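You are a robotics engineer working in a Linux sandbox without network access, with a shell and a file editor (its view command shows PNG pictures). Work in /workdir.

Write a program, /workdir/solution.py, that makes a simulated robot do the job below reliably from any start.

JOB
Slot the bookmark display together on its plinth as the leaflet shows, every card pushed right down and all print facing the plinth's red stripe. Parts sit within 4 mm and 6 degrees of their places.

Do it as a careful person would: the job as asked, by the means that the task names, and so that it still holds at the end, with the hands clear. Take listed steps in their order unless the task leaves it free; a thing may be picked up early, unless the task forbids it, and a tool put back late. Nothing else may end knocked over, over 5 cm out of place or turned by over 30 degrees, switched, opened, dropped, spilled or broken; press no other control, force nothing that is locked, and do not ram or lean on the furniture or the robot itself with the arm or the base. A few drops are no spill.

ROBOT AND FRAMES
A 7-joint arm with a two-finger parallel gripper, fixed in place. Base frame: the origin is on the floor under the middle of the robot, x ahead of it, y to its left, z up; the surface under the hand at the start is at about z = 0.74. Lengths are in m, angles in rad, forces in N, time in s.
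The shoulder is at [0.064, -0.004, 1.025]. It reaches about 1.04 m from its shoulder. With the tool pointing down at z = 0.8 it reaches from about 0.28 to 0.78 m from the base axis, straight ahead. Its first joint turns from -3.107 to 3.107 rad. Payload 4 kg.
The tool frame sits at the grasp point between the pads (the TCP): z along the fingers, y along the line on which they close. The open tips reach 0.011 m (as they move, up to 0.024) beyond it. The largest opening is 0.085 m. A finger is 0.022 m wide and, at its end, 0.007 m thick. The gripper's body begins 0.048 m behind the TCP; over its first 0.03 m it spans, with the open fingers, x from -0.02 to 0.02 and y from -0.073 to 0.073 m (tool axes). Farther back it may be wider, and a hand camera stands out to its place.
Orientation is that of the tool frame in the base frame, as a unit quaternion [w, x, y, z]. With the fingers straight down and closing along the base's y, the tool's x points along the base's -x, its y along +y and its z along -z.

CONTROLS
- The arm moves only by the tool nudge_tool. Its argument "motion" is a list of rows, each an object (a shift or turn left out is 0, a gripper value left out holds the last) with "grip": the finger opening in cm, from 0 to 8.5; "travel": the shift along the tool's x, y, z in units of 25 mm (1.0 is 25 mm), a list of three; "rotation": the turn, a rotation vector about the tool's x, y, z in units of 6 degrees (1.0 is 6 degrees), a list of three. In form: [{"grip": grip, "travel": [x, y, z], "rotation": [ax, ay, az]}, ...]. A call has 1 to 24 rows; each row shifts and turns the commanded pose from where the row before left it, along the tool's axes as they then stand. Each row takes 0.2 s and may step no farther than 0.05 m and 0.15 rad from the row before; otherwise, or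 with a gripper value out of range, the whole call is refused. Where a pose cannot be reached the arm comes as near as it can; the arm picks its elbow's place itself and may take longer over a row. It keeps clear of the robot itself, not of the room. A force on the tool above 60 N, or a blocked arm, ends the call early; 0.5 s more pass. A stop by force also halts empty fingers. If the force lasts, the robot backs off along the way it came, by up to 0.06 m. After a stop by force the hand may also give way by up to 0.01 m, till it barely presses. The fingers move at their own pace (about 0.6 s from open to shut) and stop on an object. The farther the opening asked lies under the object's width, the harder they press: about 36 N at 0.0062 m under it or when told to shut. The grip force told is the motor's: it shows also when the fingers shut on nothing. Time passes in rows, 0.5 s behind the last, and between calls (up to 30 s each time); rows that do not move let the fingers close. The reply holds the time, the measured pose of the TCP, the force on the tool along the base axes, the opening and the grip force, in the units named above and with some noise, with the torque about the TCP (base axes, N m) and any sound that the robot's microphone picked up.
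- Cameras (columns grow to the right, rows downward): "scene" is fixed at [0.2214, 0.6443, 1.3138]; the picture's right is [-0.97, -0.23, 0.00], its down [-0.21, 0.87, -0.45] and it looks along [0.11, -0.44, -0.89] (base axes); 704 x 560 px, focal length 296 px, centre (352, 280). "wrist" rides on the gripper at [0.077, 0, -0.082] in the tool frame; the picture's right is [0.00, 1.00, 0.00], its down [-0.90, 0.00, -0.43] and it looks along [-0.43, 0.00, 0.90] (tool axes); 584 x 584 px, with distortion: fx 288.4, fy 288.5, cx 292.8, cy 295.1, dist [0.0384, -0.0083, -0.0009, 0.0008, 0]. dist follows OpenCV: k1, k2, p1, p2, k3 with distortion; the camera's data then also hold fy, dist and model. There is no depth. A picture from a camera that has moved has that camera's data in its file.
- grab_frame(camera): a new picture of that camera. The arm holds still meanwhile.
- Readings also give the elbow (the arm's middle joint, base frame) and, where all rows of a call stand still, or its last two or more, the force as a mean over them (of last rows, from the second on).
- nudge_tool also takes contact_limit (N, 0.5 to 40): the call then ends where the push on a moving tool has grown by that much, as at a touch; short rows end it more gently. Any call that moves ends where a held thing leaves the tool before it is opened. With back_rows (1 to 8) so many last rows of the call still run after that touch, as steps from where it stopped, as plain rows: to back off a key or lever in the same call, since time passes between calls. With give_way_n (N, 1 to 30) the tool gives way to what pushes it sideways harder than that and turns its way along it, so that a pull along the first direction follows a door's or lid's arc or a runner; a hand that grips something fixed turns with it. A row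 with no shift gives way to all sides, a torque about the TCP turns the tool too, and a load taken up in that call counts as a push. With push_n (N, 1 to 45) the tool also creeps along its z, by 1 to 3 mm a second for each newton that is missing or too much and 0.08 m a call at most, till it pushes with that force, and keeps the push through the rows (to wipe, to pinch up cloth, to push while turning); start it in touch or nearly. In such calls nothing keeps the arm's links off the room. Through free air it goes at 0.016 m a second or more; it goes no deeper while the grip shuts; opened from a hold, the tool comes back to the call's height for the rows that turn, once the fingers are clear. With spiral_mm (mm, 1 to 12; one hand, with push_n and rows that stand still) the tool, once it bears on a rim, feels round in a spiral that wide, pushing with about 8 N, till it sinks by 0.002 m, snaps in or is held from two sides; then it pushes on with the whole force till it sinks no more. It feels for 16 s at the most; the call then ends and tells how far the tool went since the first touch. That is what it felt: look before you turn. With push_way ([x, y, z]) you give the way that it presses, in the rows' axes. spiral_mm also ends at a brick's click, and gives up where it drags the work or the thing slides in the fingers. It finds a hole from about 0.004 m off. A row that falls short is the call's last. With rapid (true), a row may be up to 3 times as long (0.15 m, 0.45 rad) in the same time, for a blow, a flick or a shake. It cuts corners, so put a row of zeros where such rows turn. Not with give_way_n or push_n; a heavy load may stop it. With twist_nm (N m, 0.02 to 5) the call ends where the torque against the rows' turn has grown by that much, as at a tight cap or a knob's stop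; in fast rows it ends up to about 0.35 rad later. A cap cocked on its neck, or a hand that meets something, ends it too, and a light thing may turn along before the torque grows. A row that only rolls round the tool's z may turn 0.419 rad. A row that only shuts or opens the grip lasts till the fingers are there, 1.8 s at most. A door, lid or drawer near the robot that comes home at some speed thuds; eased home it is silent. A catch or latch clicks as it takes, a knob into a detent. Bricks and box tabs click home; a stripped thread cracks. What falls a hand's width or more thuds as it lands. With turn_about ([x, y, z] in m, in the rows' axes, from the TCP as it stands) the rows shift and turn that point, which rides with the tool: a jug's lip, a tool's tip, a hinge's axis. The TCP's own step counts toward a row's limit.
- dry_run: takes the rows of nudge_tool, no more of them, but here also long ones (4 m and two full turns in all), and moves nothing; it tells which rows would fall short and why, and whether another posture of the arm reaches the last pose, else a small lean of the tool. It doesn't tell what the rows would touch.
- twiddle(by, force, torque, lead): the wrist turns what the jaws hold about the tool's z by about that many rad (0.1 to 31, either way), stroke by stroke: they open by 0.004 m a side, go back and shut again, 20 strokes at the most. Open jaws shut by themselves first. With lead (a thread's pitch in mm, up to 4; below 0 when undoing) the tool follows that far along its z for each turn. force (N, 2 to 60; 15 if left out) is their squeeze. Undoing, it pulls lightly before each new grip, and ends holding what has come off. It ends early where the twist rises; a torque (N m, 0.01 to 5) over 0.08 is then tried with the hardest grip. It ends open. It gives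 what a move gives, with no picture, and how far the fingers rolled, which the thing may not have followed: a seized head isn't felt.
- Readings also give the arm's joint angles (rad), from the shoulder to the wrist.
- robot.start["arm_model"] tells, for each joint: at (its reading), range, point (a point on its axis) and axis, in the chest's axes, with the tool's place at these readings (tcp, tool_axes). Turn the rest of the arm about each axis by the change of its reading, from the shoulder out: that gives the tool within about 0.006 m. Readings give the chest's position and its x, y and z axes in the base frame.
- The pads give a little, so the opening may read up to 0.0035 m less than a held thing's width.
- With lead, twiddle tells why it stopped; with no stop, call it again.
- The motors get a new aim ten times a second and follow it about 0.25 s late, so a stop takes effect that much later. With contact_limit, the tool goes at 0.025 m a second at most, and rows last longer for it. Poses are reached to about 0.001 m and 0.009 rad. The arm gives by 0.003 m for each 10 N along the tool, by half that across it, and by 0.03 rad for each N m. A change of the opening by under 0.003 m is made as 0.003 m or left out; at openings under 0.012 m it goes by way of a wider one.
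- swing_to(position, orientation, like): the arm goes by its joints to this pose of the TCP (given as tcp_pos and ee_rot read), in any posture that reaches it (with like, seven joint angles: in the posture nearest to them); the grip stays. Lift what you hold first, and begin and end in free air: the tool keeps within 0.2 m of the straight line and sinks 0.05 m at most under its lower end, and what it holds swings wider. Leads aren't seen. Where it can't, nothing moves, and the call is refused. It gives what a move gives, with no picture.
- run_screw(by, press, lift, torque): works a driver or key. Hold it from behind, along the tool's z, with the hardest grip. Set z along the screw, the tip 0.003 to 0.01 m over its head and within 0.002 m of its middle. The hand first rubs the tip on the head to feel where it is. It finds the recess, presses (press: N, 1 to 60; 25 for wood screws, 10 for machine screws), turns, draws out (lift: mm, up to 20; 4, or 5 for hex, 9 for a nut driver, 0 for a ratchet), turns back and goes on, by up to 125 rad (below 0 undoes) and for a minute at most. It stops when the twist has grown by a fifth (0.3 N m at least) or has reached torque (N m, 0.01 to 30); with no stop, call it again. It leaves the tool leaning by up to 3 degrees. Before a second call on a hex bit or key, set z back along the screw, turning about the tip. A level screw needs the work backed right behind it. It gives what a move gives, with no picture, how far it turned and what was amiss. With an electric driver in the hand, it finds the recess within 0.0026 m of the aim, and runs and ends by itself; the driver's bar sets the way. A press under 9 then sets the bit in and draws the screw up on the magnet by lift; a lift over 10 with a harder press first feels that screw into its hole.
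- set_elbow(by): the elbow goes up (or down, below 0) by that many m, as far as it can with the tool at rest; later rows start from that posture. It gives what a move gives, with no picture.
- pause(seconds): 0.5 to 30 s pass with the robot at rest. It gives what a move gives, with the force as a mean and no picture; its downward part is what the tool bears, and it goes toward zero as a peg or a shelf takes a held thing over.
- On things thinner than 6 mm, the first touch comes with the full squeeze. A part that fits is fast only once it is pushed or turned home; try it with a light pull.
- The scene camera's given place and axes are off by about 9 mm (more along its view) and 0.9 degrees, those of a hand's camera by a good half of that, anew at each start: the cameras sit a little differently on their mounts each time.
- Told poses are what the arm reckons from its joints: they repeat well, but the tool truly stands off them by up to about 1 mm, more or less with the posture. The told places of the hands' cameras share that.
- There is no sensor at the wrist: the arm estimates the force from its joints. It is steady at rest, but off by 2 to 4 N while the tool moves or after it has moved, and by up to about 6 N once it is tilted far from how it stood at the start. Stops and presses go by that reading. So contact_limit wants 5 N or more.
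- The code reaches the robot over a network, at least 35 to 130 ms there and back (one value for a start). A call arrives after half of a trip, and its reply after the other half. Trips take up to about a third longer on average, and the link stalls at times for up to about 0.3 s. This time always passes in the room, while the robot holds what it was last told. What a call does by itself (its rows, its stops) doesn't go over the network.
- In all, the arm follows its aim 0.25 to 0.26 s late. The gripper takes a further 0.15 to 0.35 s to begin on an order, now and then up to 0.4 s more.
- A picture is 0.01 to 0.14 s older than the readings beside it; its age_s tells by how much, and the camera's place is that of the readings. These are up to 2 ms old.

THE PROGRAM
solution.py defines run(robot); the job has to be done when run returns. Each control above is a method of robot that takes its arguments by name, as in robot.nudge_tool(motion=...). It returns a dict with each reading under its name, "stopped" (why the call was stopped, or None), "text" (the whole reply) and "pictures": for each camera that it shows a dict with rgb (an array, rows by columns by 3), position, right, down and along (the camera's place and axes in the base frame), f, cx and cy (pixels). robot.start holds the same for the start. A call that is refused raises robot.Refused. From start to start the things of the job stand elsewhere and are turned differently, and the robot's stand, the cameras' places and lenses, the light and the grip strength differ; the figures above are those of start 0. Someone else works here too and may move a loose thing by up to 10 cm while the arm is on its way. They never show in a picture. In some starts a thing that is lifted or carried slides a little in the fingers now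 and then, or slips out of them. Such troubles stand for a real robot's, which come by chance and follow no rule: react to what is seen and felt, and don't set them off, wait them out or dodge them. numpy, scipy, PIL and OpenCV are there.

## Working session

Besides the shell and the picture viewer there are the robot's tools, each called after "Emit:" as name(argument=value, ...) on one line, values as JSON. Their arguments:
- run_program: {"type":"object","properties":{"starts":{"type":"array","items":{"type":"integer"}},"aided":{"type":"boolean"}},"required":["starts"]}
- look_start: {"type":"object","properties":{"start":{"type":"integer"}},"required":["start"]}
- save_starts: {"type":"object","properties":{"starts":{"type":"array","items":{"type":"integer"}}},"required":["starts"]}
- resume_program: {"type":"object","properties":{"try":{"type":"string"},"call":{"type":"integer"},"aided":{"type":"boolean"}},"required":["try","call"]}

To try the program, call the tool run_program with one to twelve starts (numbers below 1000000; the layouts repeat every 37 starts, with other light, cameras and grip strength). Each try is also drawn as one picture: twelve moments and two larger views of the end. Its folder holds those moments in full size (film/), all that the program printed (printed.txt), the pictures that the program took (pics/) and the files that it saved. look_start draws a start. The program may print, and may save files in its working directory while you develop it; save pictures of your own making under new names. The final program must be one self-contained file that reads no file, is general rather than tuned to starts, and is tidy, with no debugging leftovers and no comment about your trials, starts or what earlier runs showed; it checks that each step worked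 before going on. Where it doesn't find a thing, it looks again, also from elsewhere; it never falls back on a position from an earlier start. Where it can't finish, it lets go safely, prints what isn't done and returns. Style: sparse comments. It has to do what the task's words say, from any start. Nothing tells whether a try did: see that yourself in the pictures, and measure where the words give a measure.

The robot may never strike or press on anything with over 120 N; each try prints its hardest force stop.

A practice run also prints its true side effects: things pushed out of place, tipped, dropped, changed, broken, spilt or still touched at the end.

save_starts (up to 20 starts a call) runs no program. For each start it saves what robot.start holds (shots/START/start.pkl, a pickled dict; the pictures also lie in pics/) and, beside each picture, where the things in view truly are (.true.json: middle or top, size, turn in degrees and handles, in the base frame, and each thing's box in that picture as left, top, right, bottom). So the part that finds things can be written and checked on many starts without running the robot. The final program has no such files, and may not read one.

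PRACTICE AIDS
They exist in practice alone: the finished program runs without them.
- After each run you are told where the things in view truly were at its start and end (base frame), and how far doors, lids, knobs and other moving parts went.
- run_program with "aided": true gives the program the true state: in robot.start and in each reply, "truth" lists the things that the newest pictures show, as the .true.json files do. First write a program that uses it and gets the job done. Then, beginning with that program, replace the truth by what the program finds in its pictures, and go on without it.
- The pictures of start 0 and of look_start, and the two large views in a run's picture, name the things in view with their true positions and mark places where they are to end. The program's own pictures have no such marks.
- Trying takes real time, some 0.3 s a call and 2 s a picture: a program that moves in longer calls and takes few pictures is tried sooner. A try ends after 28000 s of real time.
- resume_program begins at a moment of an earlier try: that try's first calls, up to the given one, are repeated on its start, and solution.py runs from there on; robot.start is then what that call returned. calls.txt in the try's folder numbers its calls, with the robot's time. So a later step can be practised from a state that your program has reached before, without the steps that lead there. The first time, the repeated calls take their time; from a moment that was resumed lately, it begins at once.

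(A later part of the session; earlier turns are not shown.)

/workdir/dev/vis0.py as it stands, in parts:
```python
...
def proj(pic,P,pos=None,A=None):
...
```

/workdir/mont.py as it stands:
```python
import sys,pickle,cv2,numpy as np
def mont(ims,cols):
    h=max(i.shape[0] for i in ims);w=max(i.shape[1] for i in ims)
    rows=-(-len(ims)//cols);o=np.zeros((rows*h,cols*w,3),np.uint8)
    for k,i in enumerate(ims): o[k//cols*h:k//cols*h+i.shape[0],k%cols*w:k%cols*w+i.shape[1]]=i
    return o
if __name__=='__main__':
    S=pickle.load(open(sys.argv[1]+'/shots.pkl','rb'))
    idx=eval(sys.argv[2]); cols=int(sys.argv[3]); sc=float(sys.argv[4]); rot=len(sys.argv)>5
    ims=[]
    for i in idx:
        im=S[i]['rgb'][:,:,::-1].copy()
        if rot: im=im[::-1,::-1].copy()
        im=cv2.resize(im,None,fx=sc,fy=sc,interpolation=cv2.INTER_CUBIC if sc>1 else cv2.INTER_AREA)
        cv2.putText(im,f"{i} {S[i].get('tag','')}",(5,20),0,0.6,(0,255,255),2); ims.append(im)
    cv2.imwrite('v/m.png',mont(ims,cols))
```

```bash
cd /workdir; mkdir -p src; cat > src/a_geom.py <<'E'
"""Slots the bookmark display together: two sides, three tiers, the divider and the header."""
import cv2
import numpy as np
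from scipy.ndimage import gaussian_filter1d
from scipy.spatial.transform import Rotation

MM = 0.001
DEG = np.pi / 180
TABLE_Z = 0.74
PLINTH_THICKNESS = 0.012
GROOVE_FLOOR = 0.006
GROOVE_DEPTH = 0.020


def pose(at=(0, 0, 0), turn=(0, 0, 0)):
    T = np.eye(4)
    T[:3, :3] = Rotation.from_rotvec(turn).as_matrix()
    T[:3, 3] = at
    return T


def flat_pose(x, y, z, yaw):
    return pose((x, y, z), (0, 0, yaw))


def inv(T):
    out = np.eye(4)
    out[:3, :3] = T[:3, :3].T
    out[:3, 3] = -T[:3, :3].T @ T[:3, 3]
    return out


def apply(T, points):
    return np.asarray(points) @ T[:3, :3].T + T[:3, 3]


def turn_of(T):
    return Rotation.from_matrix(T[:3, :3]).as_rotvec()


def yaw_of(T):
    return np.arctan2(T[1, 0], T[0, 0])


def shifted(T, by):
    return pose(by) @ T


def unit(v):
    return v / np.maximum(np.linalg.norm(v, axis=-1, keepdims=True), 1e-12)


def wrap(angle):
    return (angle + np.pi) % (2 * np.pi) - np.pi


class Slab:
    """An outline in the x-z plane (mm, anticlockwise), thick along y."""

    CELL = 0.25 * MM

    def __init__(self, outline, thickness=4.0):
        self.outline = np.array(outline, float) * MM
        self.half = thickness * MM / 2
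        self.low = self.outline.min(0) - 2 * MM
        self.high = self.outline.max(0) + 2 * MM
        size = np.ceil((self.high - self.low) / self.CELL).astype(int) + 1
        filled = np.zeros(size[::-1], np.uint8)
        cv2.fillPoly(filled, [np.round((self.outline - self.low) / self.CELL).astype(np.int32)], 1)
        self.depth = self.CELL * (cv2.distanceTransform(filled, cv2.DIST_L2, 3)
                                  - cv2.distanceTransform(1 - filled, cv2.DIST_L2, 3))

    def depth_at(self, xz):
        """How far inside the outline the points lie."""
        cell = np.round((np.clip(xz, self.low, self.high) - self.low) / self.CELL).astype(int)
        return self.depth[cell[..., 1], cell[..., 0]]

    def rim(self, step, inset=0.0):
        """Points along the outline, with their directions."""
        points, ways = [], []
        for a, b in zip(self.outline, np.roll(self.outline, -1, 0)):
            length = np.linalg.norm(b - a) - 2 * inset
            count = int(round(length / step))
            way = unit(b - a)
            for i in range(count):
                x, z = a + way * (inset + (i + 0.5) * length / count)
                points.append((x, 0, z))
                ways.append((way[0], 0, way[1]))
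        return np.array(points), np.array(ways)

    def blocks(self, points, eye):
        """Whether the slab stands between each point and the eye (all in its own frame)."""
        rays = eye - points
        rays[np.abs(rays) < 1e-9] = 1e-9
        skin = 0.3 * MM
        a = (np.array([self.low[0], skin - self.half, self.low[1]]) - points) / rays
        b = (np.array([self.high[0], self.half - skin, self.high[1]]) - points) / rays
        enter = np.maximum(np.minimum(a, b).max(1), 0)
        leave = np.minimum(np.maximum(a, b).min(1), 1)
        crossing = np.flatnonzero(enter < leave)
        t = enter[crossing, None] + (leave - enter)[crossing, None] * np.linspace(0, 1, 32)
        along = points[crossing, None] + t[..., None] * rays[crossing, None]
        blocked = np.zeros(len(points), bool)
        blocked[crossing] = (self.depth_at(along[..., ::2]) > 2 * skin).any(1)
        return blocked


SLOT, FLARE, FLARE_DEPTH = 2.2, 5.2, 4.0
SIDE_X = 62.0
ROW_Y = (-48.0, -9.0, 29.0, 49.0)
TABS = ((-52.0, -32.0), (16.0, 50.0))
TAB_DEPTH = 11.0


def slot_from_below(x, depth):
    return [(x - FLARE, 0), (x - SLOT, FLARE_DEPTH), (x - SLOT, depth),
            (x + SLOT, depth), (x + SLOT, FLARE_DEPTH), (x + FLARE, 0)]


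def slot_from_above(x, lip, floor):
    return [(x + FLARE, lip), (x + SLOT, lip - FLARE_DEPTH), (x + SLOT, floor),
            (x - SLOT, floor), (x - SLOT, lip - FLARE_DEPTH), (x - FLARE, lip)]


def side_outline():
    def top(x):
        return 81.0 + x * 35.0 / 64
    outline = [(-64, 0)]
    for a, b in TABS:
        outline += [(a, 0), (a, 3 - TAB_DEPTH), (a + 3, -TAB_DEPTH), (b - 3, -TAB_DEPTH), (b, 3 - TAB_DEPTH), (b, 0)]
    outline += [(64, 0), (64, top(64))]
    for x, floor in zip(ROW_Y[::-1], (82, 50, 40, 27)):
        outline += [(x + FLARE, top(x + FLARE))] + slot_from_above(x, top(x - FLARE), floor)
    return outline + [(-64, top(-64))]


def cross_outline(slot_depth, top):
    return [(-78, 0)] + slot_from_below(-SIDE_X, slot_depth) + slot_from_below(SIDE_X, slot_depth) + [(78, 0)] + top


def tier_outline(height, slot_depth, floor):
    return cross_outline(slot_depth, [(78, height)] + slot_from_above(0, height, floor) + [(-78, height)])


def divider_outline():
    slots = [point for x, depth in zip(ROW_Y, (38.5, 55, 71)) for point in slot_from_below(x, depth)]
    return [(-63, 0)] + slots + [(43, 0), (43, 135), (20, 135), (-63, 81)]


OUTLINES = dict(side=side_outline(), divider=divider_outline(), yellow=tier_outline(69, 27, 38.5),
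                orange=tier_outline(93, 40, 55), red=tier_outline(115, 50, 71),
                header=cross_outline(26, [(78, 129), (51, 145), (-51, 145), (-78, 129)]))
E
cat > dev/chk_outline.py <<'E'
exec(open('src/a_geom.py').read())
import sys; sys.path.insert(0,'dev'); sys.path.insert(0,'.')
from vis0 import *
import pickle
from mont import mont
from scipy.optimize import least_squares
S=pickle.load(open('runs/007_start1/shots.pkl','rb'))
# corners read off the rectified montage: (card point) -> (px,py)
C={'side':[((-64,0),(147,357.5)),((64,0),(539,357)),((64,116),(539,7)),((-64,46),(147,217))],
'divider':[((-63,0),(803-634,438.5)),((43,0),(1127-634,436.5)),((43,135),(1124-634,22)),((-63,81),(801-634,189))],
'yellow':[((-78,0),(1352-1268,324)),((78,0),(1827-1268,287)),((78,69),(1810-1268,76)),((-78,69),(1335-1268,112))],
'orange':[((-78,0),(89,1003-601)),((78,0),(565,968-601)),((78,93),(545,684-601)),((-78,93),(68,716-601))],
'red':[((-78,0),(715-634,1045-601)),((78,0),(1193-634,1038-601)),((78,115),(1188-634,685-601)),((-78,115),(709-634,689-601))],
'header':[((-78,0),(1414-1268,1152-601)),((78,0),(1894-1268,1147-601)),((78,129),(1891-1268,753-601)),((-78,129),(1411-1268,754-601))]}
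ims=[]
for k,n in enumerate(C):
    p=S[5*k+3];R=p['R']
    src=np.float32([c[0] for c in C[n]])*1e-3
    uv=np.float32([proj(p,p['tcp']+(c[1][0]*.0003-.11)*R[:,0]-(.04-c[1][1]*.0003)*R[:,2]) for c in C[n]])
    H=cv2.getPerspectiveTransform(src,uv)
    res=.00017;lo=np.array(OUTLINES[n]).min(0)*1e-3-.004;hi=np.array(OUTLINES[n]).max(0)*1e-3+.004
    A=np.array([[res,0,lo[0]],[0,-res,hi[1]],[0,0,1]]);sz=((hi-lo)/res).astype(int)
    im=cv2.warpPerspective(p['rgb'],H@A,tuple(sz),flags=cv2.WARP_INVERSE_MAP|cv2.INTER_CUBIC)[:,:,::-1].copy()
    o=np.array(OUTLINES[n])*1e-3;px=np.c_[(o[:,0]-lo[0])/res,(hi[1]-o[:,1])/res]
    cv2.polylines(im,[np.round(px*16).astype(np.int32)],True,(0,0,255),1,cv2.LINE_AA,4); ims.append(im)
cv2.imwrite('v/m.png',mont(ims[:2]+[ims[4],ims[5]],2)); cv2.imwrite('v/a.png',mont(ims[2:4],2))
E
python3 dev/chk_outline.py
```

```text
(no output)
```

View /workdir/v/m.png

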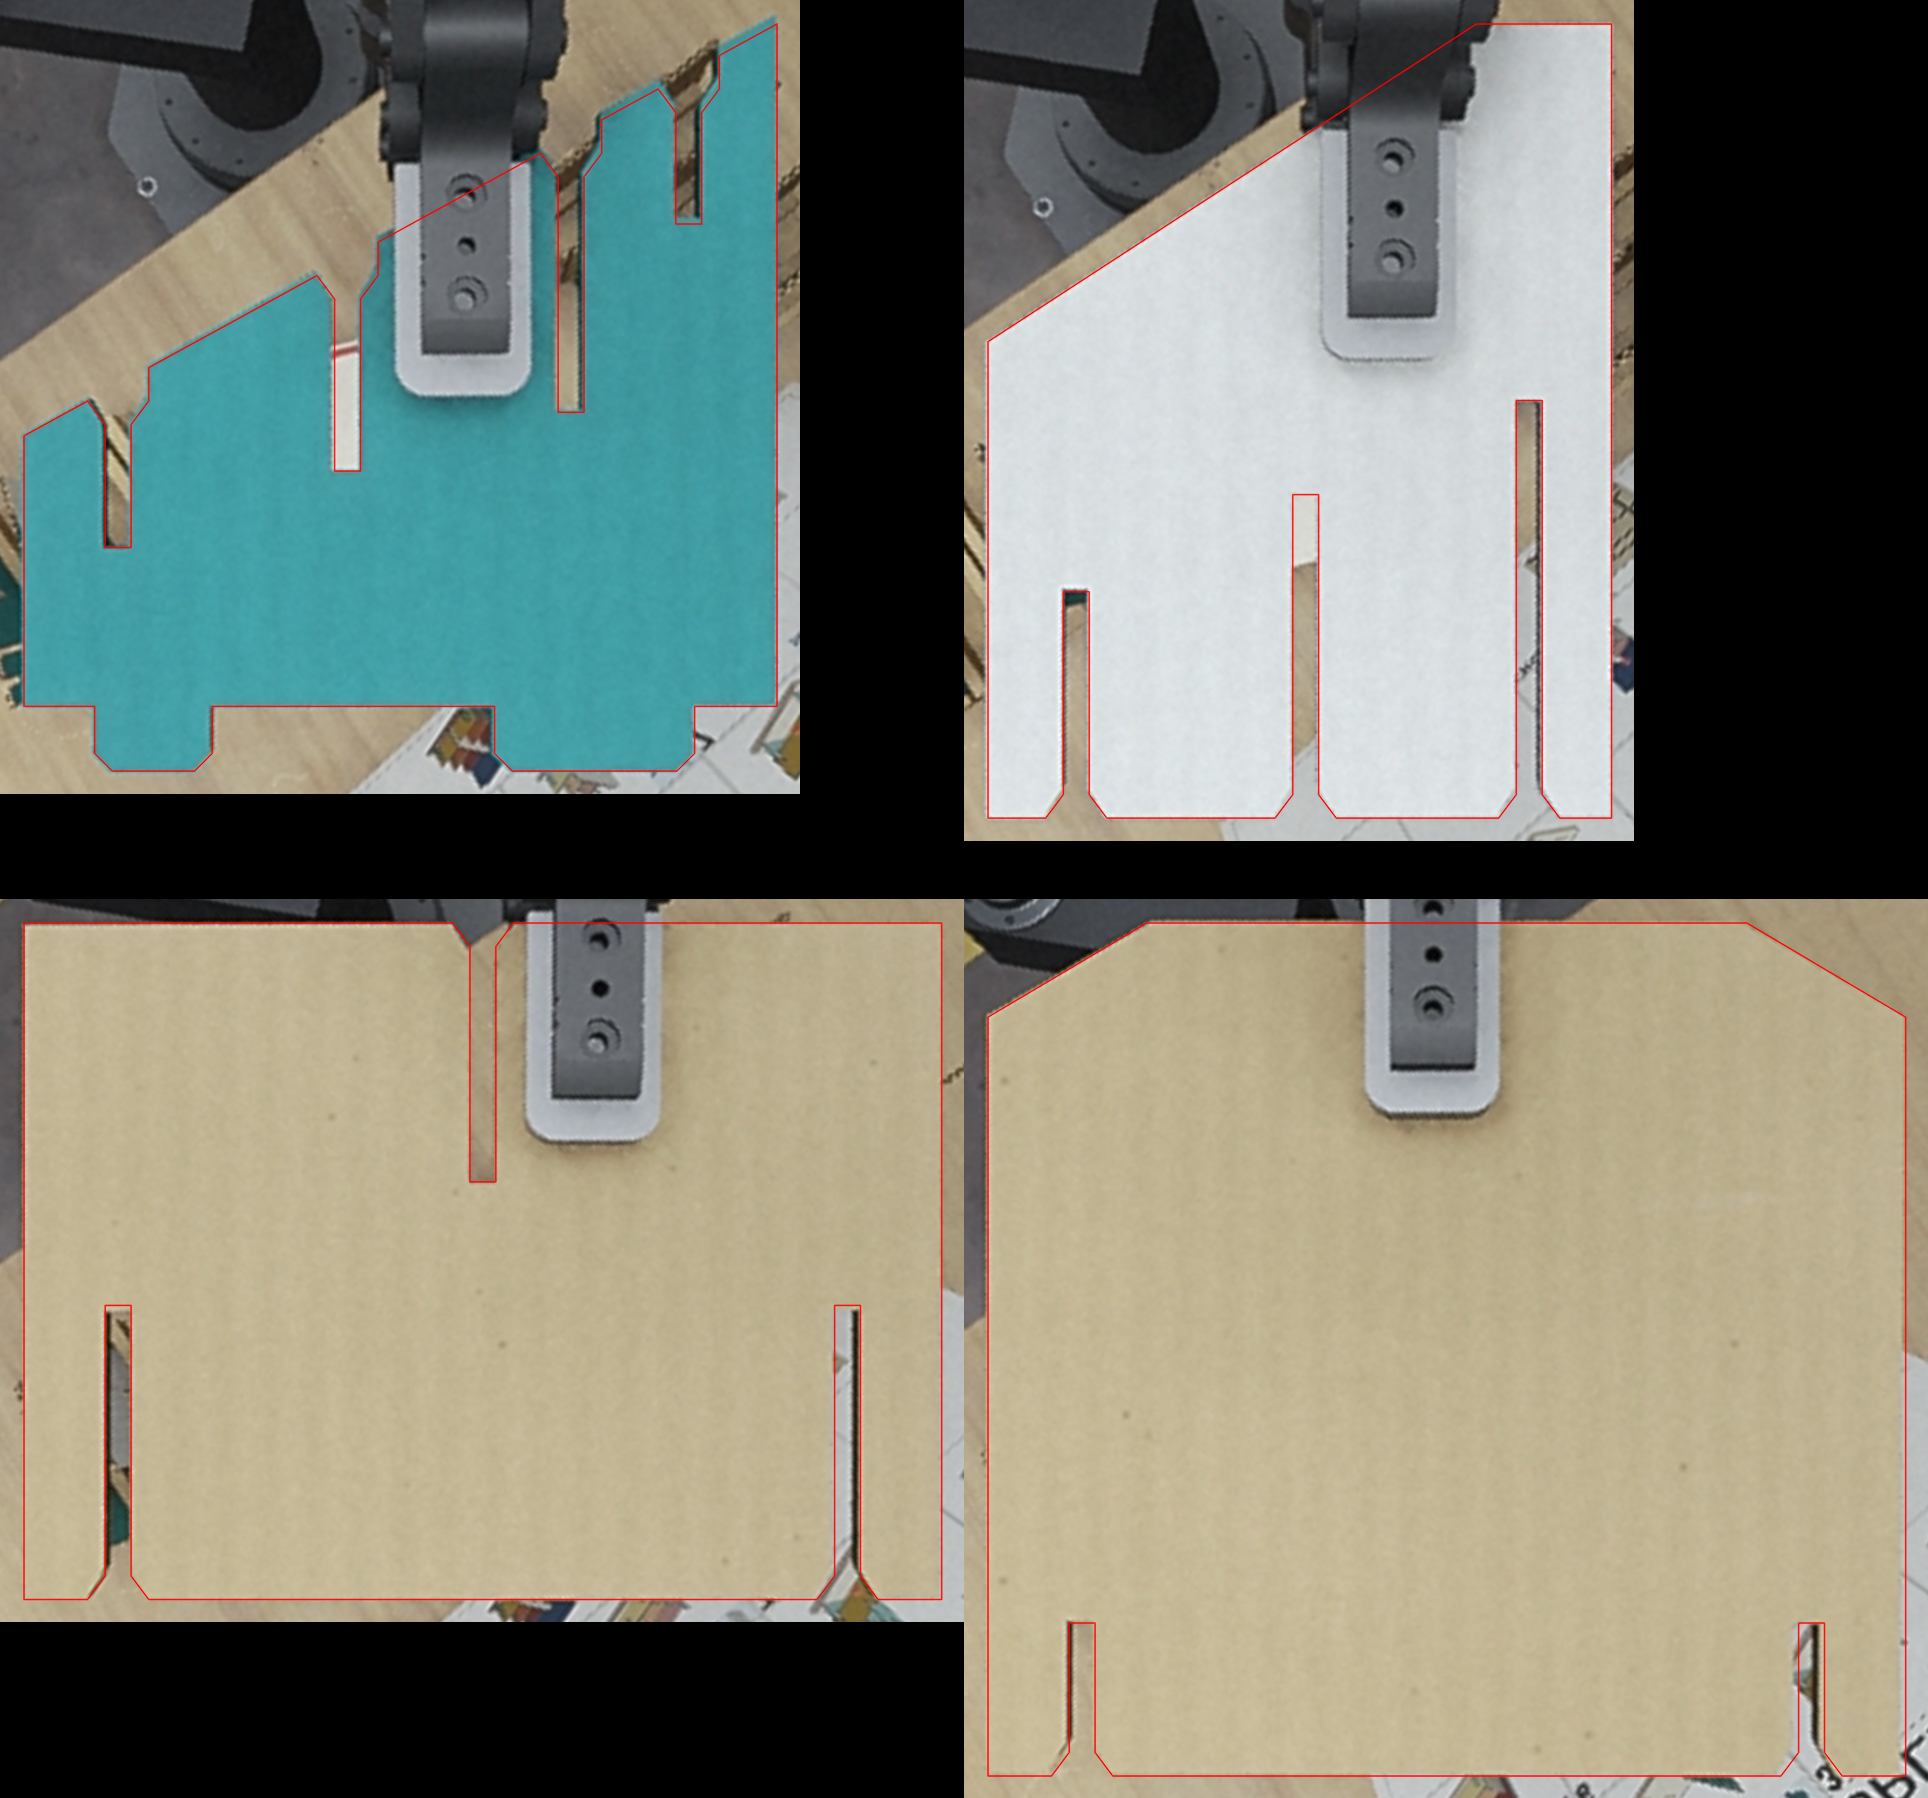

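View /workdir/v/a.png

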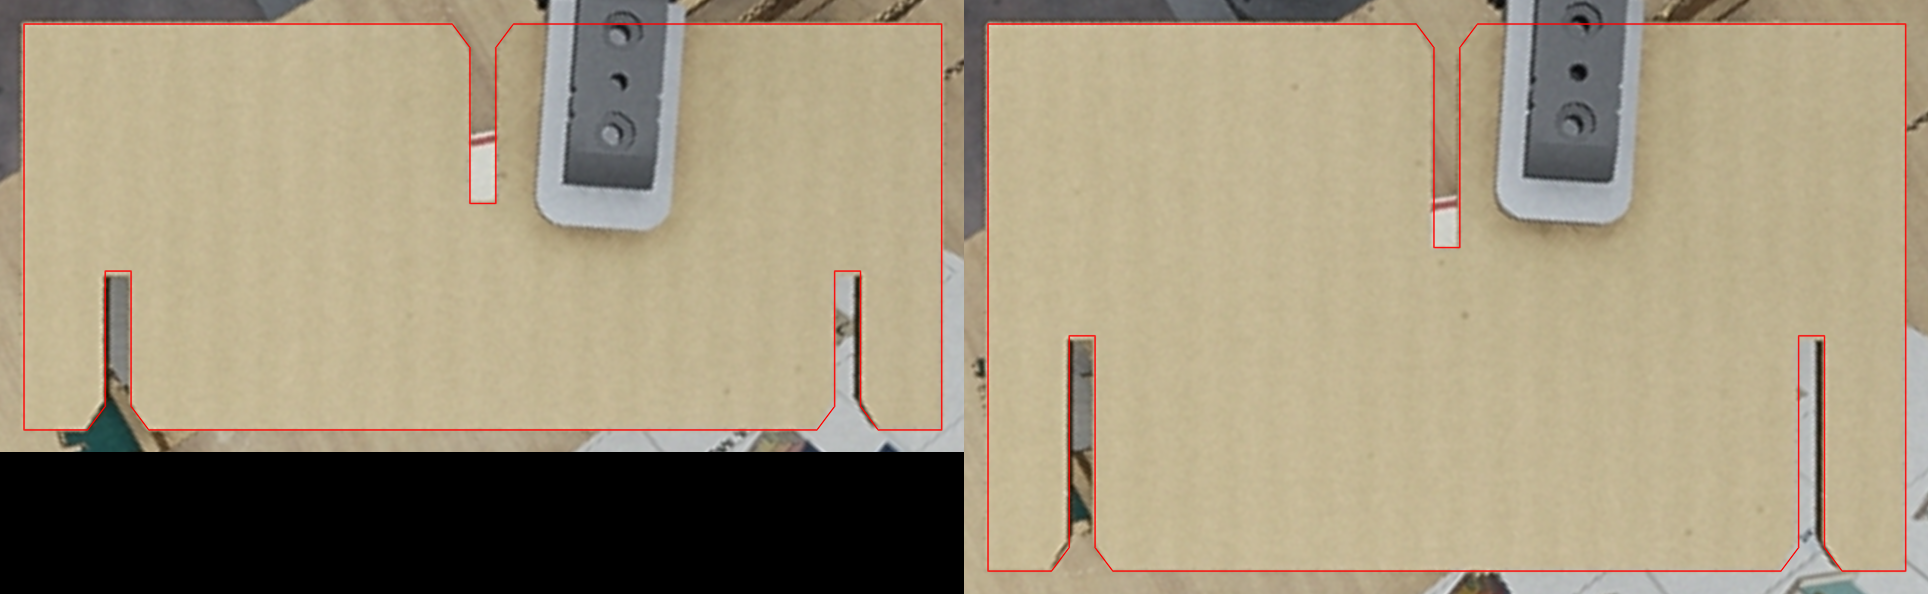

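```bash
cd /workdir; sed -i 's/tier_outline(69, 27, 38.5)/tier_outline(69, 26, 38.5)/; s/tier_outline(93, 40, 55)/tier_outline(93, 39, 55)/; s/tier_outline(115, 50, 71)/tier_outline(115, 49, 71)/' src/a_geom.py
cat >> src/a_geom.py <<'E'
SLABS = {kind: Slab(outline) for kind, outline in OUTLINES.items()}


class Edges:
    """Points on a body's edges; each has a direction and the normals of the two faces that meet there.

    An edge of a white area also has the way toward its darker side."""

    def __init__(self, points, ways, first, second, darker=None):
        self.points, self.ways = np.array(points, float), np.array(ways, float)
        self.first, self.second = (np.broadcast_to(normal, self.points.shape) for normal in (first, second))
        self.darker = None if darker is None else np.array(darker, float)


def slab_edges(slab):
    points, ways = slab.rim(2.5 * MM, 0.6 * MM)
    outward = np.cross(ways, (0, -1, 0))
    parts = [(points + (0, sign * slab.half, 0), ways, outward, np.tile((0, sign, 0), (len(points), 1)))
             for sign in (-1, 1)]
    corners = np.insert(slab.outline, 1, 0, axis=1)
    after = np.cross(unit(np.roll(corners, -1, 0) - corners), (0, -1, 0))
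    for y in (-0.6 * MM, 0, 0.6 * MM):
        parts.append((corners + (0, y, 0), np.tile((0, 1, 0), (len(corners), 1)), np.roll(after, 1, 0), after))
    return Edges(*(np.concatenate(column) for column in zip(*parts)))


def plinth_edges():
    marks = [(-85, 85, -72, 72, 1, 5), (-80, 80, -69.6, -64, -1, 2)]
    marks += [(x - SLOT, x + SLOT, a - 0.2, b + 0.2, -1, 1.5) for x in (-SIDE_X, SIDE_X) for a, b in TABS]
    points, ways, darker = [], [], []
    for x0, x1, y0, y1, sign, inset in marks:
        at, way = Slab([(x0, y0), (x1, y0), (x1, y1), (x0, y1)]).rim(2.5 * MM, inset * MM)
        points.append(at[:, [0, 2, 1]])
        ways.append(way[:, [0, 2, 1]])
        darker.append(sign * np.cross(ways[-1], (0, 0, 1)))
    return Edges(np.concatenate(points), np.concatenate(ways), (0, 0, 1), (0, 0, 1), np.concatenate(darker))


EDGES = {kind: slab_edges(slab) for kind, slab in SLABS.items()}
PLINTH_EDGES = plinth_edges()
E
cat > src/b_view.py <<'E'


class View:
    """A picture and its camera. `mount` is how the true camera sits against the told one."""

    def __init__(self, picture, tool_in_camera=None, opening=0.0):
        self.rgb = np.asarray(picture["rgb"], np.float32)
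        self.focal = np.array([picture["f"], picture.get("fy", picture["f"])])
        self.centre = np.array([picture["cx"], picture["cy"]])
        self.dist = picture.get("dist", (0, 0, 0, 0, 0))
        self.told = pose(picture["position"])
        left, _, right = np.linalg.svd(np.column_stack([picture[key] for key in ("right", "down", "along")]))
        self.told[:3, :3] = left @ right
        self.tool = None if tool_in_camera is None else self.told @ tool_in_camera
        self.opening = opening
        self.mount = np.eye(4)

    @property
    def camera(self):
        return self.told @ self.mount

    def pixels(self, local):
        xy = local[..., :2] / np.maximum(local[..., 2:], 1e-3)
        x, y = np.clip(xy[..., 0], -1.8, 1.8), np.clip(xy[..., 1], -1.8, 1.8)
        k1, k2, p1, p2, k3 = self.dist
        r2 = x * x + y * y
        gain = 1 + r2 * (k1 + r2 * (k2 + r2 * k3))
        bent = np.stack([x * gain + 2 * p1 * x * y + p2 * (r2 + 2 * x * x),
                         y * gain + p1 * (r2 + 2 * y * y) + 2 * p2 * x * y], -1)
        return bent * self.focal + self.centre

    def project(self, points):
        return self.pixels(apply(inv(self.camera), points))

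    def in_frame(self, uv, margin=4):
        size = np.array(self.rgb.shape[1::-1])
        return ((uv > margin) & (uv < size - 1 - margin)).all(-1)

    def behind_hand(self, points):
        """Whether the fingers or their links may hide the points."""
        if self.tool is None:
            return np.zeros(points.shape[:-1], bool)
        eye = apply(inv(self.tool), self.camera[:3, 3])
        rays = apply(inv(self.tool), points) - eye
        hidden = np.zeros(points.shape[:-1], bool)
        gap = self.opening / 2
        for x in (0.013, 0.0, -0.013):
            t = (x - eye[0]) / np.minimum(rays[..., 0], -1e-6)
            y, z = np.abs(eye[1] + t * rays[..., 1]), eye[2] + t * rays[..., 2]
            width = gap + np.interp(z, (-0.045, -0.012, -0.008, 0.023), (0.07, 0.035, 0.018, 0.018))
            hidden |= (t < 1) & (z < 0.024) & (y < width)
        return hidden

    def sees(self, points, solids=()):
        """Which points are in plain view; solids are (slab, pose) pairs."""
        seen = self.in_frame(self.project(points)) & ~self.behind_hand(points)
        for slab, T in solids:
            back = inv(T)
            seen[seen] = ~slab.blocks(apply(back, points[seen]), apply(back, self.camera[:3, 3]))
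        return seen


def sample(image, uv, how=cv2.INTER_LINEAR):
    grid = np.asarray(uv, np.float32).reshape(len(uv), -1, 2)
    return cv2.remap(image, grid, None, how).reshape(uv.shape[:-1] + image.shape[2:])


class Trace:
    """The edges of one body that a view shows, with the picture's contrast across each.

    `place(values)` gives the body's pose in the camera's frame for the values under fit."""

    STEP = 0.25

    def __init__(self, view, edges, place, values, solids, reach):
        self.view, self.place, self.values = view, place, values
        T = place(values)
        to_eye = unit(inv(T)[:3, 3] - edges.points)
        facing = np.maximum((to_eye * edges.first).sum(1), (to_eye * edges.second).sum(1)) > 0.03
        keep = facing & view.sees(apply(view.camera @ T, edges.points), solids)
        self.points = edges.points[keep]
        self.uv = view.pixels(apply(T, self.points))
        along = unit(view.pixels(apply(T, self.points + 1e-4 * edges.ways[keep])) - self.uv)
        self.across = along[:, ::-1] * (1, -1)
        self.offsets = np.arange(-reach - 2, reach + 2.01, self.STEP)
        self.contrast = np.zeros((len(self.points), len(self.offsets)))
        if not keep.any():
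            return
        if edges.darker is not None:
            darker = view.pixels(apply(T, self.points + 1e-4 * edges.darker[keep])) - self.uv
            self.across *= np.sign((self.across * darker).sum(1))[:, None]
        line = self.uv[:, None] + self.offsets[:, None] * self.across[:, None]
        profile = sum(sample(view.rgb, line + k * along[:, None], cv2.INTER_CUBIC) for k in (-1, 0, 1)) / 3
        slope = gaussian_filter1d(profile, 0.7 / self.STEP, axis=1, order=1) / self.STEP
        level = gaussian_filter1d(profile.mean(2), 1.5 / self.STEP, axis=1) + 25
        if edges.darker is None:
            self.contrast = np.linalg.norm(slope, axis=2) / np.sqrt(3) / level
        else:
            self.contrast = np.maximum(-slope[..., 2], 0) / level / 2

    def shift(self, values):
        """How far across its edge each point moves when the values change."""
        return ((self.view.pixels(apply(self.place(values), self.points)) - self.uv) * self.across).sum(1)

    def slopes(self):
        return np.column_stack([self.shift(self.values + 1e-6 * step) * 1e6 for step in np.eye(len(self.values))])

    def peaks(self, reach):
        """The offset of the clearest edge near each point, and whether there is one."""
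        c = self.contrast
        top = (c[:, 1:-1] >= c[:, :-2]) & (c[:, 1:-1] > c[:, 2:]) & (np.abs(self.offsets[1:-1]) <= reach)
        merit = np.where(top, np.minimum(c[:, 1:-1], 0.12) * (1 - 0.5 * np.abs(self.offsets[1:-1]) / reach), 0)
        row, i = np.arange(len(c)), merit.argmax(1) + 1
        before, at, after = c[row, i - 1], c[row, i], c[row, i + 1]
        fine = 0.5 * (before - after) / np.minimum(before - 2 * at + after, -1e-9)
        return self.offsets[i] + self.STEP * np.clip(fine, -1, 1), top[row, i - 1] & (at > 0.025)


def scan(traces, spans, counts):
    """The change of the values, on a grid, that lays the most edges on the pictures' contrast."""
    axes = [np.linspace(-span, span, count) for span, count in zip(spans, counts)]
    grid = np.stack(np.meshgrid(*axes, indexing="ij"), -1).reshape(-1, len(axes))
    total = np.zeros(len(grid))
    for trace in traces:
        merit = gaussian_filter1d(trace.contrast / (trace.contrast + 0.06), 2, axis=1)
        merit[:, [0, -1]] = 0.15
        for row, slope in zip(merit, trace.slopes()):
            total += row[np.clip((grid @ slope - trace.offsets[0]) / trace.STEP + 0.5, 0, len(row) - 1).astype(int)]
    return grid[total.argmax()]


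def refine(trace_at, values, spread, reaches=(3, 2, 1.5)):
    """Robust fit of the values to the nearest edges; `spread` says how far from zero they are likely to lie.

    Gives the values, the share of the edge points that were found and the number of these."""
    values = np.array(values, float)
    for reach in reaches:
        traces = trace_at(values, reach)
        offsets, found = (np.concatenate(column) for column in zip(*(trace.peaks(reach) for trace in traces)))
        slopes = np.concatenate([trace.slopes() for trace in traces])
        change = np.zeros(len(values))
        for _ in range(6):
            weight = found / (1 + ((offsets - slopes @ change) / (0.3 * reach)) ** 2)
            normal = (slopes.T * weight) @ slopes + np.diag(np.power(spread, -2.0))
            change = np.linalg.solve(normal, (slopes.T * weight) @ offsets - values / np.square(spread))
        values = values + change
    good = found & (np.abs(offsets - slopes @ change) < 0.9)
    return values, good.sum() / max(len(good), 1), good.sum()


def nudged(T, values):
    """T shifted along its own x, y and z by the values 0, 1 and 3, and turned about its z by value 2."""
    return T @ flat_pose(values[0], values[1], values[3] if len(values) > 3 else 0, values[2])


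def fit_plinth(view, guess, cards=(), span=8 * MM):
    """The plinth's pose near a guess; `cards` are (slab, pose) pairs that it carries, in its frame, or that are held."""
    def trace_at(values, reach):
        solids = [(slab, T(nudged(guess, values))) for slab, T in cards]
        return [Trace(view, PLINTH_EDGES, lambda v: inv(view.camera) @ nudged(guess, v), values, solids, reach)]

    values = np.zeros(4)
    reach = 2 * span * view.focal[0] / np.linalg.norm(view.camera[:3, 3] - guess[:3, 3])
    values[:] = scan(trace_at(values, reach), (span, span, span / 0.1, 0), (17, 17, 17, 1))
    values, share, count = refine(trace_at, values, (0.05, 0.05, 0.5, 1 * MM))
    return nudged(guess, values), share, count


def calibrate(views, plinth, solids):
    """The hand camera's true seat on its mount, and the plinth's pose, from several views of the plinth."""
    def placer(i):
        def place(v):
            camera = shifted(views[i].told, v[10 + 3 * i:13 + 3 * i]) @ pose(v[4:7], v[7:10])
            return inv(camera) @ nudged(plinth, v[:4])
        return place

    def trace_at(values, reach):
        for view in views:
            view.mount = pose(values[4:7], values[7:10])
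        return [Trace(view, PLINTH_EDGES, placer(i), values, solids, reach) for i, view in enumerate(views)]

    spread = [0.05, 0.05, 0.5, 1.5 * MM] + [5 * MM] * 3 + [0.6 * DEG] * 3 + [0.4 * MM] * (3 * len(views))
    values, share, _ = refine(trace_at, np.zeros(len(spread)), spread, (16, 12, 8, 5, 3, 2, 1.5))
    return pose(values[4:7], values[7:10]), nudged(plinth, values[:4]), share
E
cat > src/c_arm.py <<'E'


def reading_pose(reading):
    w, x, y, z = reading["ee_rot"]
    return pose(reading["tcp_pos"], Rotation.from_quat([x, y, z, w]).as_rotvec())


def pointing_down(at, heading, pitch=0.0):
    """The tool with its x along the heading; a pitch swings the fingers toward that heading."""
    return flat_pose(*at, heading) @ pose(turn=(np.pi, 0, 0)) @ pose(turn=(0, pitch, 0))


class Arm:
    """Moves the tool to poses in the base frame, keeping count of the pose that the robot aims at."""

    def __init__(self, robot):
        self.robot = robot
        self.reading = robot.start
        self.aim = self.tool
        self.mount = np.eye(4)
        self.tool_seats = []
        model = robot.start["arm_model"]
        points = np.array(model["point"])
        self.shoulder = np.array(robot.start["chest position"]) + (points[0][0], points[0][1], points[1][2])
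        self.upper, self.fore, self.hand = (np.linalg.norm(a - b) for a, b in (
            (points[3], points[1]), (points[5], points[3]), (model["tcp"], points[5])))
        self.limits = np.array(model["range"])

    @property
    def tool(self):
        return reading_pose(self.reading)

    @property
    def force(self):
        return np.array(self.reading["wrist_force"])

    def azimuth(self, point):
        return np.arctan2(point[1] - self.shoulder[1], point[0] - self.shoulder[0])

    def slack(self, T):
        """How much farther the arm could stretch at this pose."""
        return self.upper + self.fore - np.linalg.norm(apply(T, (0, 0, -self.hand)) - self.shoulder)

    def joints(self, T, swivel):
        """Joint angles for a pose, with the elbow swung aside from straight up by the swivel."""
        reach = apply(T, (0, 0, -self.hand)) - self.shoulder
        span = min(np.linalg.norm(reach), self.upper + self.fore - 1e-4)
        side = Rotation.from_rotvec(swivel * unit(reach)).apply(unit(np.cross((0, 0, 1), reach)))
        lift = np.arccos((self.upper ** 2 + span ** 2 - self.fore ** 2) / (2 * self.upper * span))
        bend = np.arccos((span ** 2 - self.upper ** 2 - self.fore ** 2) / (2 * self.upper * self.fore))
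        upper = Rotation.from_rotvec(-lift * side).apply(unit(reach))
        frame = Rotation.from_matrix(np.column_stack([np.cross(side, upper), side, upper]))
        q1, q2, q3 = frame.as_euler("ZYZ")
        wrist = (frame * Rotation.from_rotvec((0, bend, 0))).inv() * Rotation.from_matrix(T[:3, :3])
        q5, q6, q7 = wrist.as_euler("ZYZ")
        return np.array([q1, q2, -q3, bend, -q5, q6, wrap(np.pi - q7)])

    def posture(self, poses):
        """The swivel that keeps the wrist well inside its range at all the poses, and how awkward it is."""
        def cost(swivel):
            q = np.array([self.joints(T, swivel) for T in poses])
            room = np.minimum(q - self.limits[:, 0], self.limits[:, 1] - q)[:, [2, 4, 5, 6]]
            wrapped = np.ptp(q[:, 6]) > np.pi
            return abs(swivel) + 12 * np.maximum((0.2, 0.2, 0.08, 0.2) - room, 0).max() + 10 * wrapped
        best = min(np.arange(-70, 71, 10) * DEG, key=cost)
        return best, cost(best)

    def rows(self, start, end, step):
        turn = turn_of(inv(start) @ end)
        shift = end[:3, 3] - start[:3, 3]
        count = max(1, int(np.ceil(max(np.linalg.norm(shift) / step, np.linalg.norm(turn) / min(0.12, 8 * step)))))
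        stops = [shifted(start, shift * i / count) @ pose(turn=turn * i / count) for i in range(count + 1)]
        return [({"travel": ((inv(a) @ b)[:3, 3] / 0.025).tolist(), "rotation": (turn / count / (6 * DEG)).tolist()}, b)
                for a, b in zip(stops, stops[1:])]

    def move(self, *targets, step=0.035, rest=0, **options):
        """Straight lines through the targets. False if a touch or the arm's reach ended the move early."""
        plan = [row for a, b in zip((self.aim,) + targets, targets) for row in self.rows(a, b, step)]
        plan += [({}, targets[-1])] * rest
        for first in range(0, len(plan), 24):
            rows, stops = zip(*plan[first:first + 24])
            self.reading = self.robot.nudge_tool(motion=list(rows), **options)
            path, self.aim = (self.aim,) + stops, stops[-1]
            if self.reading["stopped"] or np.linalg.norm(self.tool[:3, 3] - self.aim[:3, 3]) > 0.015:
                self.aim = self.nearest_on(path)
                return False
        return True

    def nearest_on(self, path):
        at = self.tool[:3, 3]
        near = []
        for a, b in zip(path, path[1:]):
            way = b[:3, 3] - a[:3, 3]
            share = np.clip((at - a[:3, 3]) @ way / max(way @ way, 1e-12), 0, 1)
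            near.append(shifted(a, share * way) @ pose(turn=share * turn_of(inv(a) @ b)))
        best = min(near, key=lambda T: np.linalg.norm(T[:3, 3] - at))
        return best if np.linalg.norm(best[:3, 3] - at) < 3 * MM else self.tool

    def swing(self, T, swivel=0.0):
        x, y, z, w = Rotation.from_matrix(T[:3, :3]).as_quat()
        like = np.clip(self.joints(T, swivel), self.limits[:, 0], self.limits[:, 1])
        self.reading = self.robot.swing_to(position=T[:3, 3].tolist(), orientation=[w, x, y, z], like=like.tolist())
        self.aim = self.tool if self.reading["stopped"] else T

    def grip(self, opening):
        self.reading = self.robot.nudge_tool(motion=[{"grip": opening * 100}])

    def look(self):
        picture = self.robot.grab_frame(camera="wrist")["pictures"]["wrist"]
        if len(self.tool_seats) < 12:
            seat = inv(View(picture).told) @ self.tool
            self.tool_seats.append(np.r_[seat[:3, 3], turn_of(seat)])
        seat = np.mean(self.tool_seats, 0)
        view = View(picture, pose(seat[:3], seat[3:]), self.reading["opening"])
        view.mount = self.mount
        return view
E
cat > dev/dbg.py <<'E'


import pickle
np.set_printoptions(precision=2, suppress=True, linewidth=200)
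SHOTS = []
_look = Arm.look
def look(self, tag=''):
    view = _look(self)
    SHOTS.append(dict(rgb=view.rgb.astype(np.uint8), told=view.told, tool=view.tool, opening=view.opening, mount=view.mount, tag=tag,
        focal=view.focal, centre=view.centre, dist=view.dist, time=self.reading['time'], aim=self.aim, truth=self.reading.get('truth')))
    return view
Arm.look = look
def save(): pickle.dump(SHOTS, open('shots.pkl', 'wb'))
def p6(T): return np.r_[T[:3, 3] * 1000, turn_of(T) / DEG]
def truth(robot):
    T = {}
    for t in robot.start['truth']: T.setdefault(t['name'].split()[0], []).append(t)
    return T
E
cat > dev/e6.py <<'E'
def setup(robot):
    a=Arm(robot); T=truth(robot)
    t=T['display'][0]; P=flat_pose(*t['centre'][:2],0.752,t['yaw']*DEG); az=a.azimuth(P[:3,3])
    a.grip(0.028)
    views=[]
    out=np.array([np.cos(az),np.sin(az),0])
    for hd,pitch,off,h in [(0,35,-0.26,0.26),(0,0,-0.03,0.2),(-110,0,-0.04,0.17),(110,0,-0.04,0.17)]:
        G=pointing_down(P[:3,3]+[0,0,h],az+hd*DEG); G=G@pose((off,0,0))@pose(turn=(0,pitch*DEG,0))
        a.swing(G); print(a.reading['joint angles'],a.joints(G,0),a.reading['time']); views.append(a.look())
    a.mount,P,share=calibrate(views,P,[]); print('mount',p6(a.mount),'plinth',p6(P),share)
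    for v in views:
        Q,s,n=fit_plinth(v,P); print(p6(inv(P)@Q),s,n)
    return a,T,P
def run(robot):
    a,T,P=setup(robot)
    t=T['side'][0]; C=flat_pose(*t['centre'][:2],0.757,(t['yaw']+90)*DEG)
    G=pointing_down((0.010,0,0.076),0)
    a.swing(shifted(C@G,(-0.03,-0.05,0.16))); a.move(shifted(C@G,(0,0,0.06))); a.move(C@G,contact_limit=8); a.grip(0); a.look('ref')
    print(a.reading['opening'],a.reading['grasp_force'],p6(inv(C)@a.tool), np.mean(a.tool_seats,0)*1000, a.tool_seats[-1]*1000)
    a.move(shifted(C@G,(0,0,0.025)),step=0.006); print(a.force); a.move(shifted(C@G,(-0.0,-0.0,0.05)),shifted(C@G,(-0.03,-0.05,0.16)))
    S=flat_pose(0.062,0,0,np.pi/2)
    sw,c=a.posture([P@S@G,shifted(P@S@G,(0,0,0.15))]); print('swivel',sw/DEG,c)
    a.swing(shifted(P@S@G,(0,0,0.15)),sw); print(a.reading['joint angles'])
    a.move(shifted(P@S@G,(0,0,0.016))); print(a.reading['joint angles'])
    for dy in (0,0.3,-0.3,0.6,-0.6,1.0,-1.0,1.5):
        v=a.look('hover'); Q,s,n=fit_plinth(v,P,[(SLABS['side'],lambda _:v.tool@inv(G))]); print('plinth',p6(inv(P)@Q),round(s,2),n); P=Q
        goal=P@S@pose((0,dy*MM,0))@G
        a.move(shifted(goal,(0,0,0.013)))
        for h in (0.0095,0.005,0.0,-0.002):
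            ok=a.move(shifted(goal,(0,0,h)),contact_limit=7,step=0.002); 
            print('  dy',dy,h,ok,p6(inv(P@S)@a.tool@inv(G)@pose((0,0,-0.011)))+[0,0,11,0,0,0],a.force,a.reading['ft_torque'])
            if not ok: break
        if dy==0: a.look('in')
        a.move(shifted(goal,(0,0,0.016)),step=0.005)
    save()
E
cat src/a_geom.py src/b_view.py src/c_arm.py dev/dbg.py dev/e6.py > solution.py; python3 -c "
import time;t=time.time();exec(open('solution.py').read());print(time.time()-t,len(PLINTH_EDGES.points),len(EDGES['side'].points)); e=EDGES['side'];print(e.points[0],e.ways[0],e.first[0],e.second[0])"
```

```text
0.4268147945404053 450 678
[-0.06 -0.    0.  ] [1. 0. 0.] [ 0.  0. -1.] [ 0. -1.  0.]
```

Emit:
run_program(starts=[0], aided=true)

```text
start 0: the program crashed; ended at 1 s after 2 calls; force stops 0; side effects: none; picture: runs/010_start0/film.png
truly, at the start (base frame, m): display plinth middle [0.407, 0.468, 0.746], turned 134.0 degrees; yellow tier card middle [0.576, 0.238, 0.781], turned -26.0 degrees; orange tier card middle [0.597, 0.282, 0.793], turned -26.0 degrees; red tier card middle [0.618, 0.325, 0.804], turned -26.0 degrees; header card middle [0.639, 0.368, 0.818], turned -26.0 degrees; side card middle [0.334, 0.633, 0.809], turned -13.0 degrees; side card middle [0.226, 0.658, 0.809], turned -13.0 degrees; divider card middle [0.278, 0.635, 0.813], turned -13.0 degrees; grooved card holder middle [0.608, 0.303, 0.753], turned -26.0 degrees; grooved card holder middle [0.28, 0.645, 0.753], turned 77.0 degrees; bookmark display leaflet middle [0.572, 0.691, 0.873], turned -41.0 degrees
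truly, at the end (base frame, m): display plinth middle [0.407, 0.468, 0.746], turned 134.0 degrees; yellow tier card middle [0.576, 0.238, 0.781], turned -26.0 degrees; orange tier card middle [0.597, 0.282, 0.793], turned -26.0 degrees; red tier card middle [0.618, 0.325, 0.804], turned -26.0 degrees; header card middle [0.639, 0.368, 0.818], turned -26.0 degrees; side card middle [0.334, 0.633, 0.809], turned -13.0 degrees; side card middle [0.226, 0.658, 0.809], turned -13.0 degrees; divider card middle [0.278, 0.635, 0.813], turned -13.0 degrees; grooved card holder middle [0.608, 0.303, 0.753], turned -26.0 degrees; grooved card holder middle [0.28, 0.645, 0.753], turned 77.0 degrees; bookmark display leaflet middle [0.572, 0.691, 0.873], turned -41.0 degrees
Traceback (most recent call last):
  File "solution.py", line 525, in run
    a,T,P=setup(robot)
          ~~~~~^^^^^^^
  File "solution.py", line 519, in setup
    a.swing(G); print(a.reading['joint angles'],a.joints(G,0),a.reading['time']); views.append(a.look())
    ~~~~~~~^^^
  File "solution.py", line 478, in swing
    self.reading = self.robot.swing_to(position=T[:3, 3].tolist(), orientation=[w, x, y, z], like=like.tolist())
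                   ~~~~~~~~~~~~~~~~~~~^^^^^^^^^^^^^^^^^^^^^^^^^^^^^^^^^^^^^^^^^^^^^^^^^^^^^^^^^^^^^^^^^^^^^^^^^^
Refused: it found no way there; nothing moved
```

```bash
cd /workdir; cat $(ls -d runs/* | tail -1)/printed.txt | head -60
```

```text
Traceback (most recent call last):
  File "solution.py", line 525, in run
    a,T,P=setup(robot)
          ~~~~~^^^^^^^
  File "solution.py", line 519, in setup
    a.swing(G); print(a.reading['joint angles'],a.joints(G,0),a.reading['time']); views.append(a.look())
    ~~~~~~~^^^
  File "solution.py", line 478, in swing
    self.reading = self.robot.swing_to(position=T[:3, 3].tolist(), orientation=[w, x, y, z], like=like.tolist())
                   ~~~~~~~~~~~~~~~~~~~^^^^^^^^^^^^^^^^^^^^^^^^^^^^^^^^^^^^^^^^^^^^^^^^^^^^^^^^^^^^^^^^^^^^^^^^^^
Refused: it found no way there; nothing moved
```

```bash
cd /workdir; cat > dev/k1.py <<'E'
exec(open('solution.py').read())
class R: pass
r=R(); r.start=pickle.load(open('shots/0/start.pkl','rb'))
a=Arm(r); print(a.shoulder,a.upper,a.fore,a.hand,a.joints(a.tool,0),r.start['joint angles'])
for rr,z in [(0.45,0.83),(0.55,0.83),(0.65,0.83),(0.55,0.97),(0.65,0.97),(0.62,1.02)]:
    print(rr,z,[(s,round(a.joints(pointing_down((0.06+rr,0,z),0),s*DEG)[6]/DEG),round(a.joints(pointing_down((0.06+rr,0,z),0),s*DEG)[5],2)) for s in (0,20,40,60,80)])
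T=pickle.load(open('truth.pkl','rb'))
print([ (i,round(wrap((t['yaw']+90)*DEG-a.azimuth(t['centre']))/DEG)) for i in range(37) for t in T[i] if t['name'].startswith('display')])
print([ (i,round(wrap((t['yaw']+90)*DEG-a.azimuth(t['centre']))/DEG)) for i in range(37) for t in T[i] if t['name'].startswith('divider')])
E
python3 dev/k1.py
```

```text
[ 0.06 -0.    1.02] 0.4207291171288244 0.3143830466167029 0.3095002100160838 [ 0.8   0.5  -0.    1.4   0.    1.24  2.34] [0.806, 0.499, 0.007, 1.396, -0.003, 1.244, 2.342]
0.45 0.83 [(0, 0, np.float64(0.74)), (20, -25, np.float64(0.81)), (40, -42, np.float64(1.0)), (60, -54, np.float64(1.25)), (80, -60, np.float64(1.54))]
0.55 0.83 [(0, 0, np.float64(0.94)), (20, -18, np.float64(1.0)), (40, -32, np.float64(1.14)), (60, -41, np.float64(1.34)), (80, -47, np.float64(1.58))]
0.65 0.83 [(0, 0, np.float64(1.21)), (20, -11, np.float64(1.24)), (40, -20, np.float64(1.34)), (60, -26, np.float64(1.47)), (80, -30, np.float64(1.63))]
0.55 0.97 [(0, 0, np.float64(1.3)), (20, -13, np.float64(1.33)), (40, -25, np.float64(1.44)), (60, -34, np.float64(1.59)), (80, -41, np.float64(1.79))]
0.65 0.97 [(0, 0, np.float64(1.57)), (20, -7, np.float64(1.59)), (40, -14, np.float64(1.65)), (60, -19, np.float64(1.74)), (80, -22, np.float64(1.86))]
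0.62 1.02 [(0, 0, np.float64(1.62)), (20, -8, np.float64(1.64)), (40, -15, np.float64(1.7)), (60, -21, np.float64(1.8)), (80, -24, np.float64(1.92))]
[(0, 171), (1, 6), (2, 136), (3, 83), (4, -113), (5, -109), (6, -136), (7, 20), (8, -99), (9, 97), (10, 53), (11, 105), (12, -108), (13, -15), (14, -82), (15, -75), (16, 9), (17, -94), (18, -112), (19, -104), (20, -12), (21, 124), (22, -1), (23, -9), (24, -99), (25, 88), (26, 3), (27, 13), (28, 2), (29, -156), (30, -122), (31, 172), (32, -65), (33, 10), (34, 175), (35, -154), (36, -7)]
[(0, 6), (1, -41), (2, -24), (3, -19), (4, -45), (5, -45), (6, -7), (7, -65), (8, -36), (9, -5), (10, -44), (11, -58), (12, -39), (13, -56), (14, -20), (15, -12), (16, -20), (17, -21), (18, -54), (19, -37), (20, -38), (21, -27), (22, -14), (23, -28), (24, -24), (25, 9), (26, -21), (27, 3), (28, -39), (29, -37), (30, -42), (31, -14), (32, -50), (33, -60), (34, -44), (35, -29), (36, -15)]
```

```bash
cd /workdir; python3 - <<'E'
s=open('src/c_arm.py').read()
a=s.index("    def swing(self"); b=s.index("    def grip(self")
s=s[:a]+'''    def swing(self, T, swivel):
        """A short move that also sets the elbow."""
        x, y, z, w = Rotation.from_matrix(T[:3, :3]).as_quat()
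        like = np.clip(self.joints(T, swivel), self.limits[:, 0], self.limits[:, 1])
        try:
            self.reading = self.robot.swing_to(position=T[:3, 3].tolist(), orientation=[w, x, y, z], like=like.tolist())
        except self.robot.Refused:
            return self.move(T)
        self.aim = self.tool if self.reading["stopped"] else T
        return not self.reading["stopped"]

    def within_reach(self, T, margin=6 * MM):
        """The pose, with the wrist leaning toward the robot as far as it takes to get there."""
        azimuth = self.azimuth(T[:3, 3])
        axis = T[:3, :3].T @ (np.sin(azimuth), -np.cos(azimuth), 0)
        leans = [T @ pose(turn=axis * angle) for angle in np.arange(0, 40, 0.5) * DEG]
        return next((lean for lean in leans if self.slack(lean) >= margin), leans[-1])

    def polar(self, T, roll):
        """Azimuth, radius, height, heading against the azimuth (the one nearest to the wrist's roll) and tilt."""
        azimuth = self.azimuth(T[:3, 3])
        heading = roll + wrap(yaw_of(T) - azimuth - roll)
        tilt = turn_of(inv(pointing_down(T[:3, 3], yaw_of(T))) @ T)
        return np.r_[azimuth, np.linalg.norm((T[:3, 3] - self.shoulder)[:2]), T[2, 3], heading, tilt]

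    def from_polar(self, azimuth, radius, z, heading, *tilt):
        x, y = self.shoulder[:2] + radius * np.array([np.cos(azimuth), np.sin(azimuth)])
        return self.within_reach(pointing_down((x, y, z), azimuth + heading) @ pose(turn=tilt))

    def arc(self, *stops):
        """Moves through poses given in polar form, so that the wrist never turns through its stop."""
        path = []
        for a, b in zip(stops, stops[1:]):
            count = int(np.ceil(np.max(np.abs(b - a) / (0.05, 0.03, 0.03, 0.09, 0.09, 0.09, 0.09)) - 0.01))
            path += [self.from_polar(*(a + (b - a) * (i + 1) / count)) for i in range(count)]
        return self.move(*path, step=0.045) if path else True

    def travel(self, T, height, swivel=0.0):
        """Up to a safe height, round the base and down to the pose."""
        here = self.polar(self.aim, self.reading["joint angles"][6])
        there = self.polar(T, self.joints(T, swivel)[6])
        up, over = here.copy(), there.copy()
        for stop in (up, over):
            stop[2] = max(stop[2], height)
            stop[3] = np.clip(stop[3], -FREE_ROLL, FREE_ROLL)
        risen, arrived = np.r_[up[:3], here[3:]], np.r_[over[:3], there[3:]]
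        if not self.arc(here, risen, up):
            return False
        if abs(self.reading["joint angles"][2]) > 0.3 and not self.swing(self.aim, 0.0):
            return False
        if not self.arc(up, over):
            return False
        if swivel and not self.swing(self.aim, swivel):
            return False
        return self.arc(over, arrived, there)

'''+s[b:]
s=s.replace("def reading_pose","FREE_ROLL = 160 * DEG\n\n\ndef reading_pose",1)
open('src/c_arm.py','w').write(s)
s=open('dev/e6.py').read()
s=s.replace("a.swing(G);","a.travel(G,0.93);").replace("a.swing(shifted(C@G,(-0.03,-0.05,0.16))); a.move(shifted(C@G,(0,0,0.06)))","a.travel(shifted(C@G,(0,0,0.06)),0.95)")
s=s.replace("a.move(shifted(C@G,(-0.0,-0.0,0.05)),shifted(C@G,(-0.03,-0.05,0.16)))","").replace("a.swing(shifted(P@S@G,(0,0,0.15)),sw)","a.travel(shifted(P@S@G,(0,0,0.05)),1.0,sw)")
open('dev/e6.py','w').write(s)
E
cat > mk <<'E'
#!/bin/bash
cat src/a_geom.py src/b_view.py src/c_arm.py dev/dbg.py "$@" > solution.py
E
chmod +x mk; ./mk dev/e6.py
```

```text
(no output)
```

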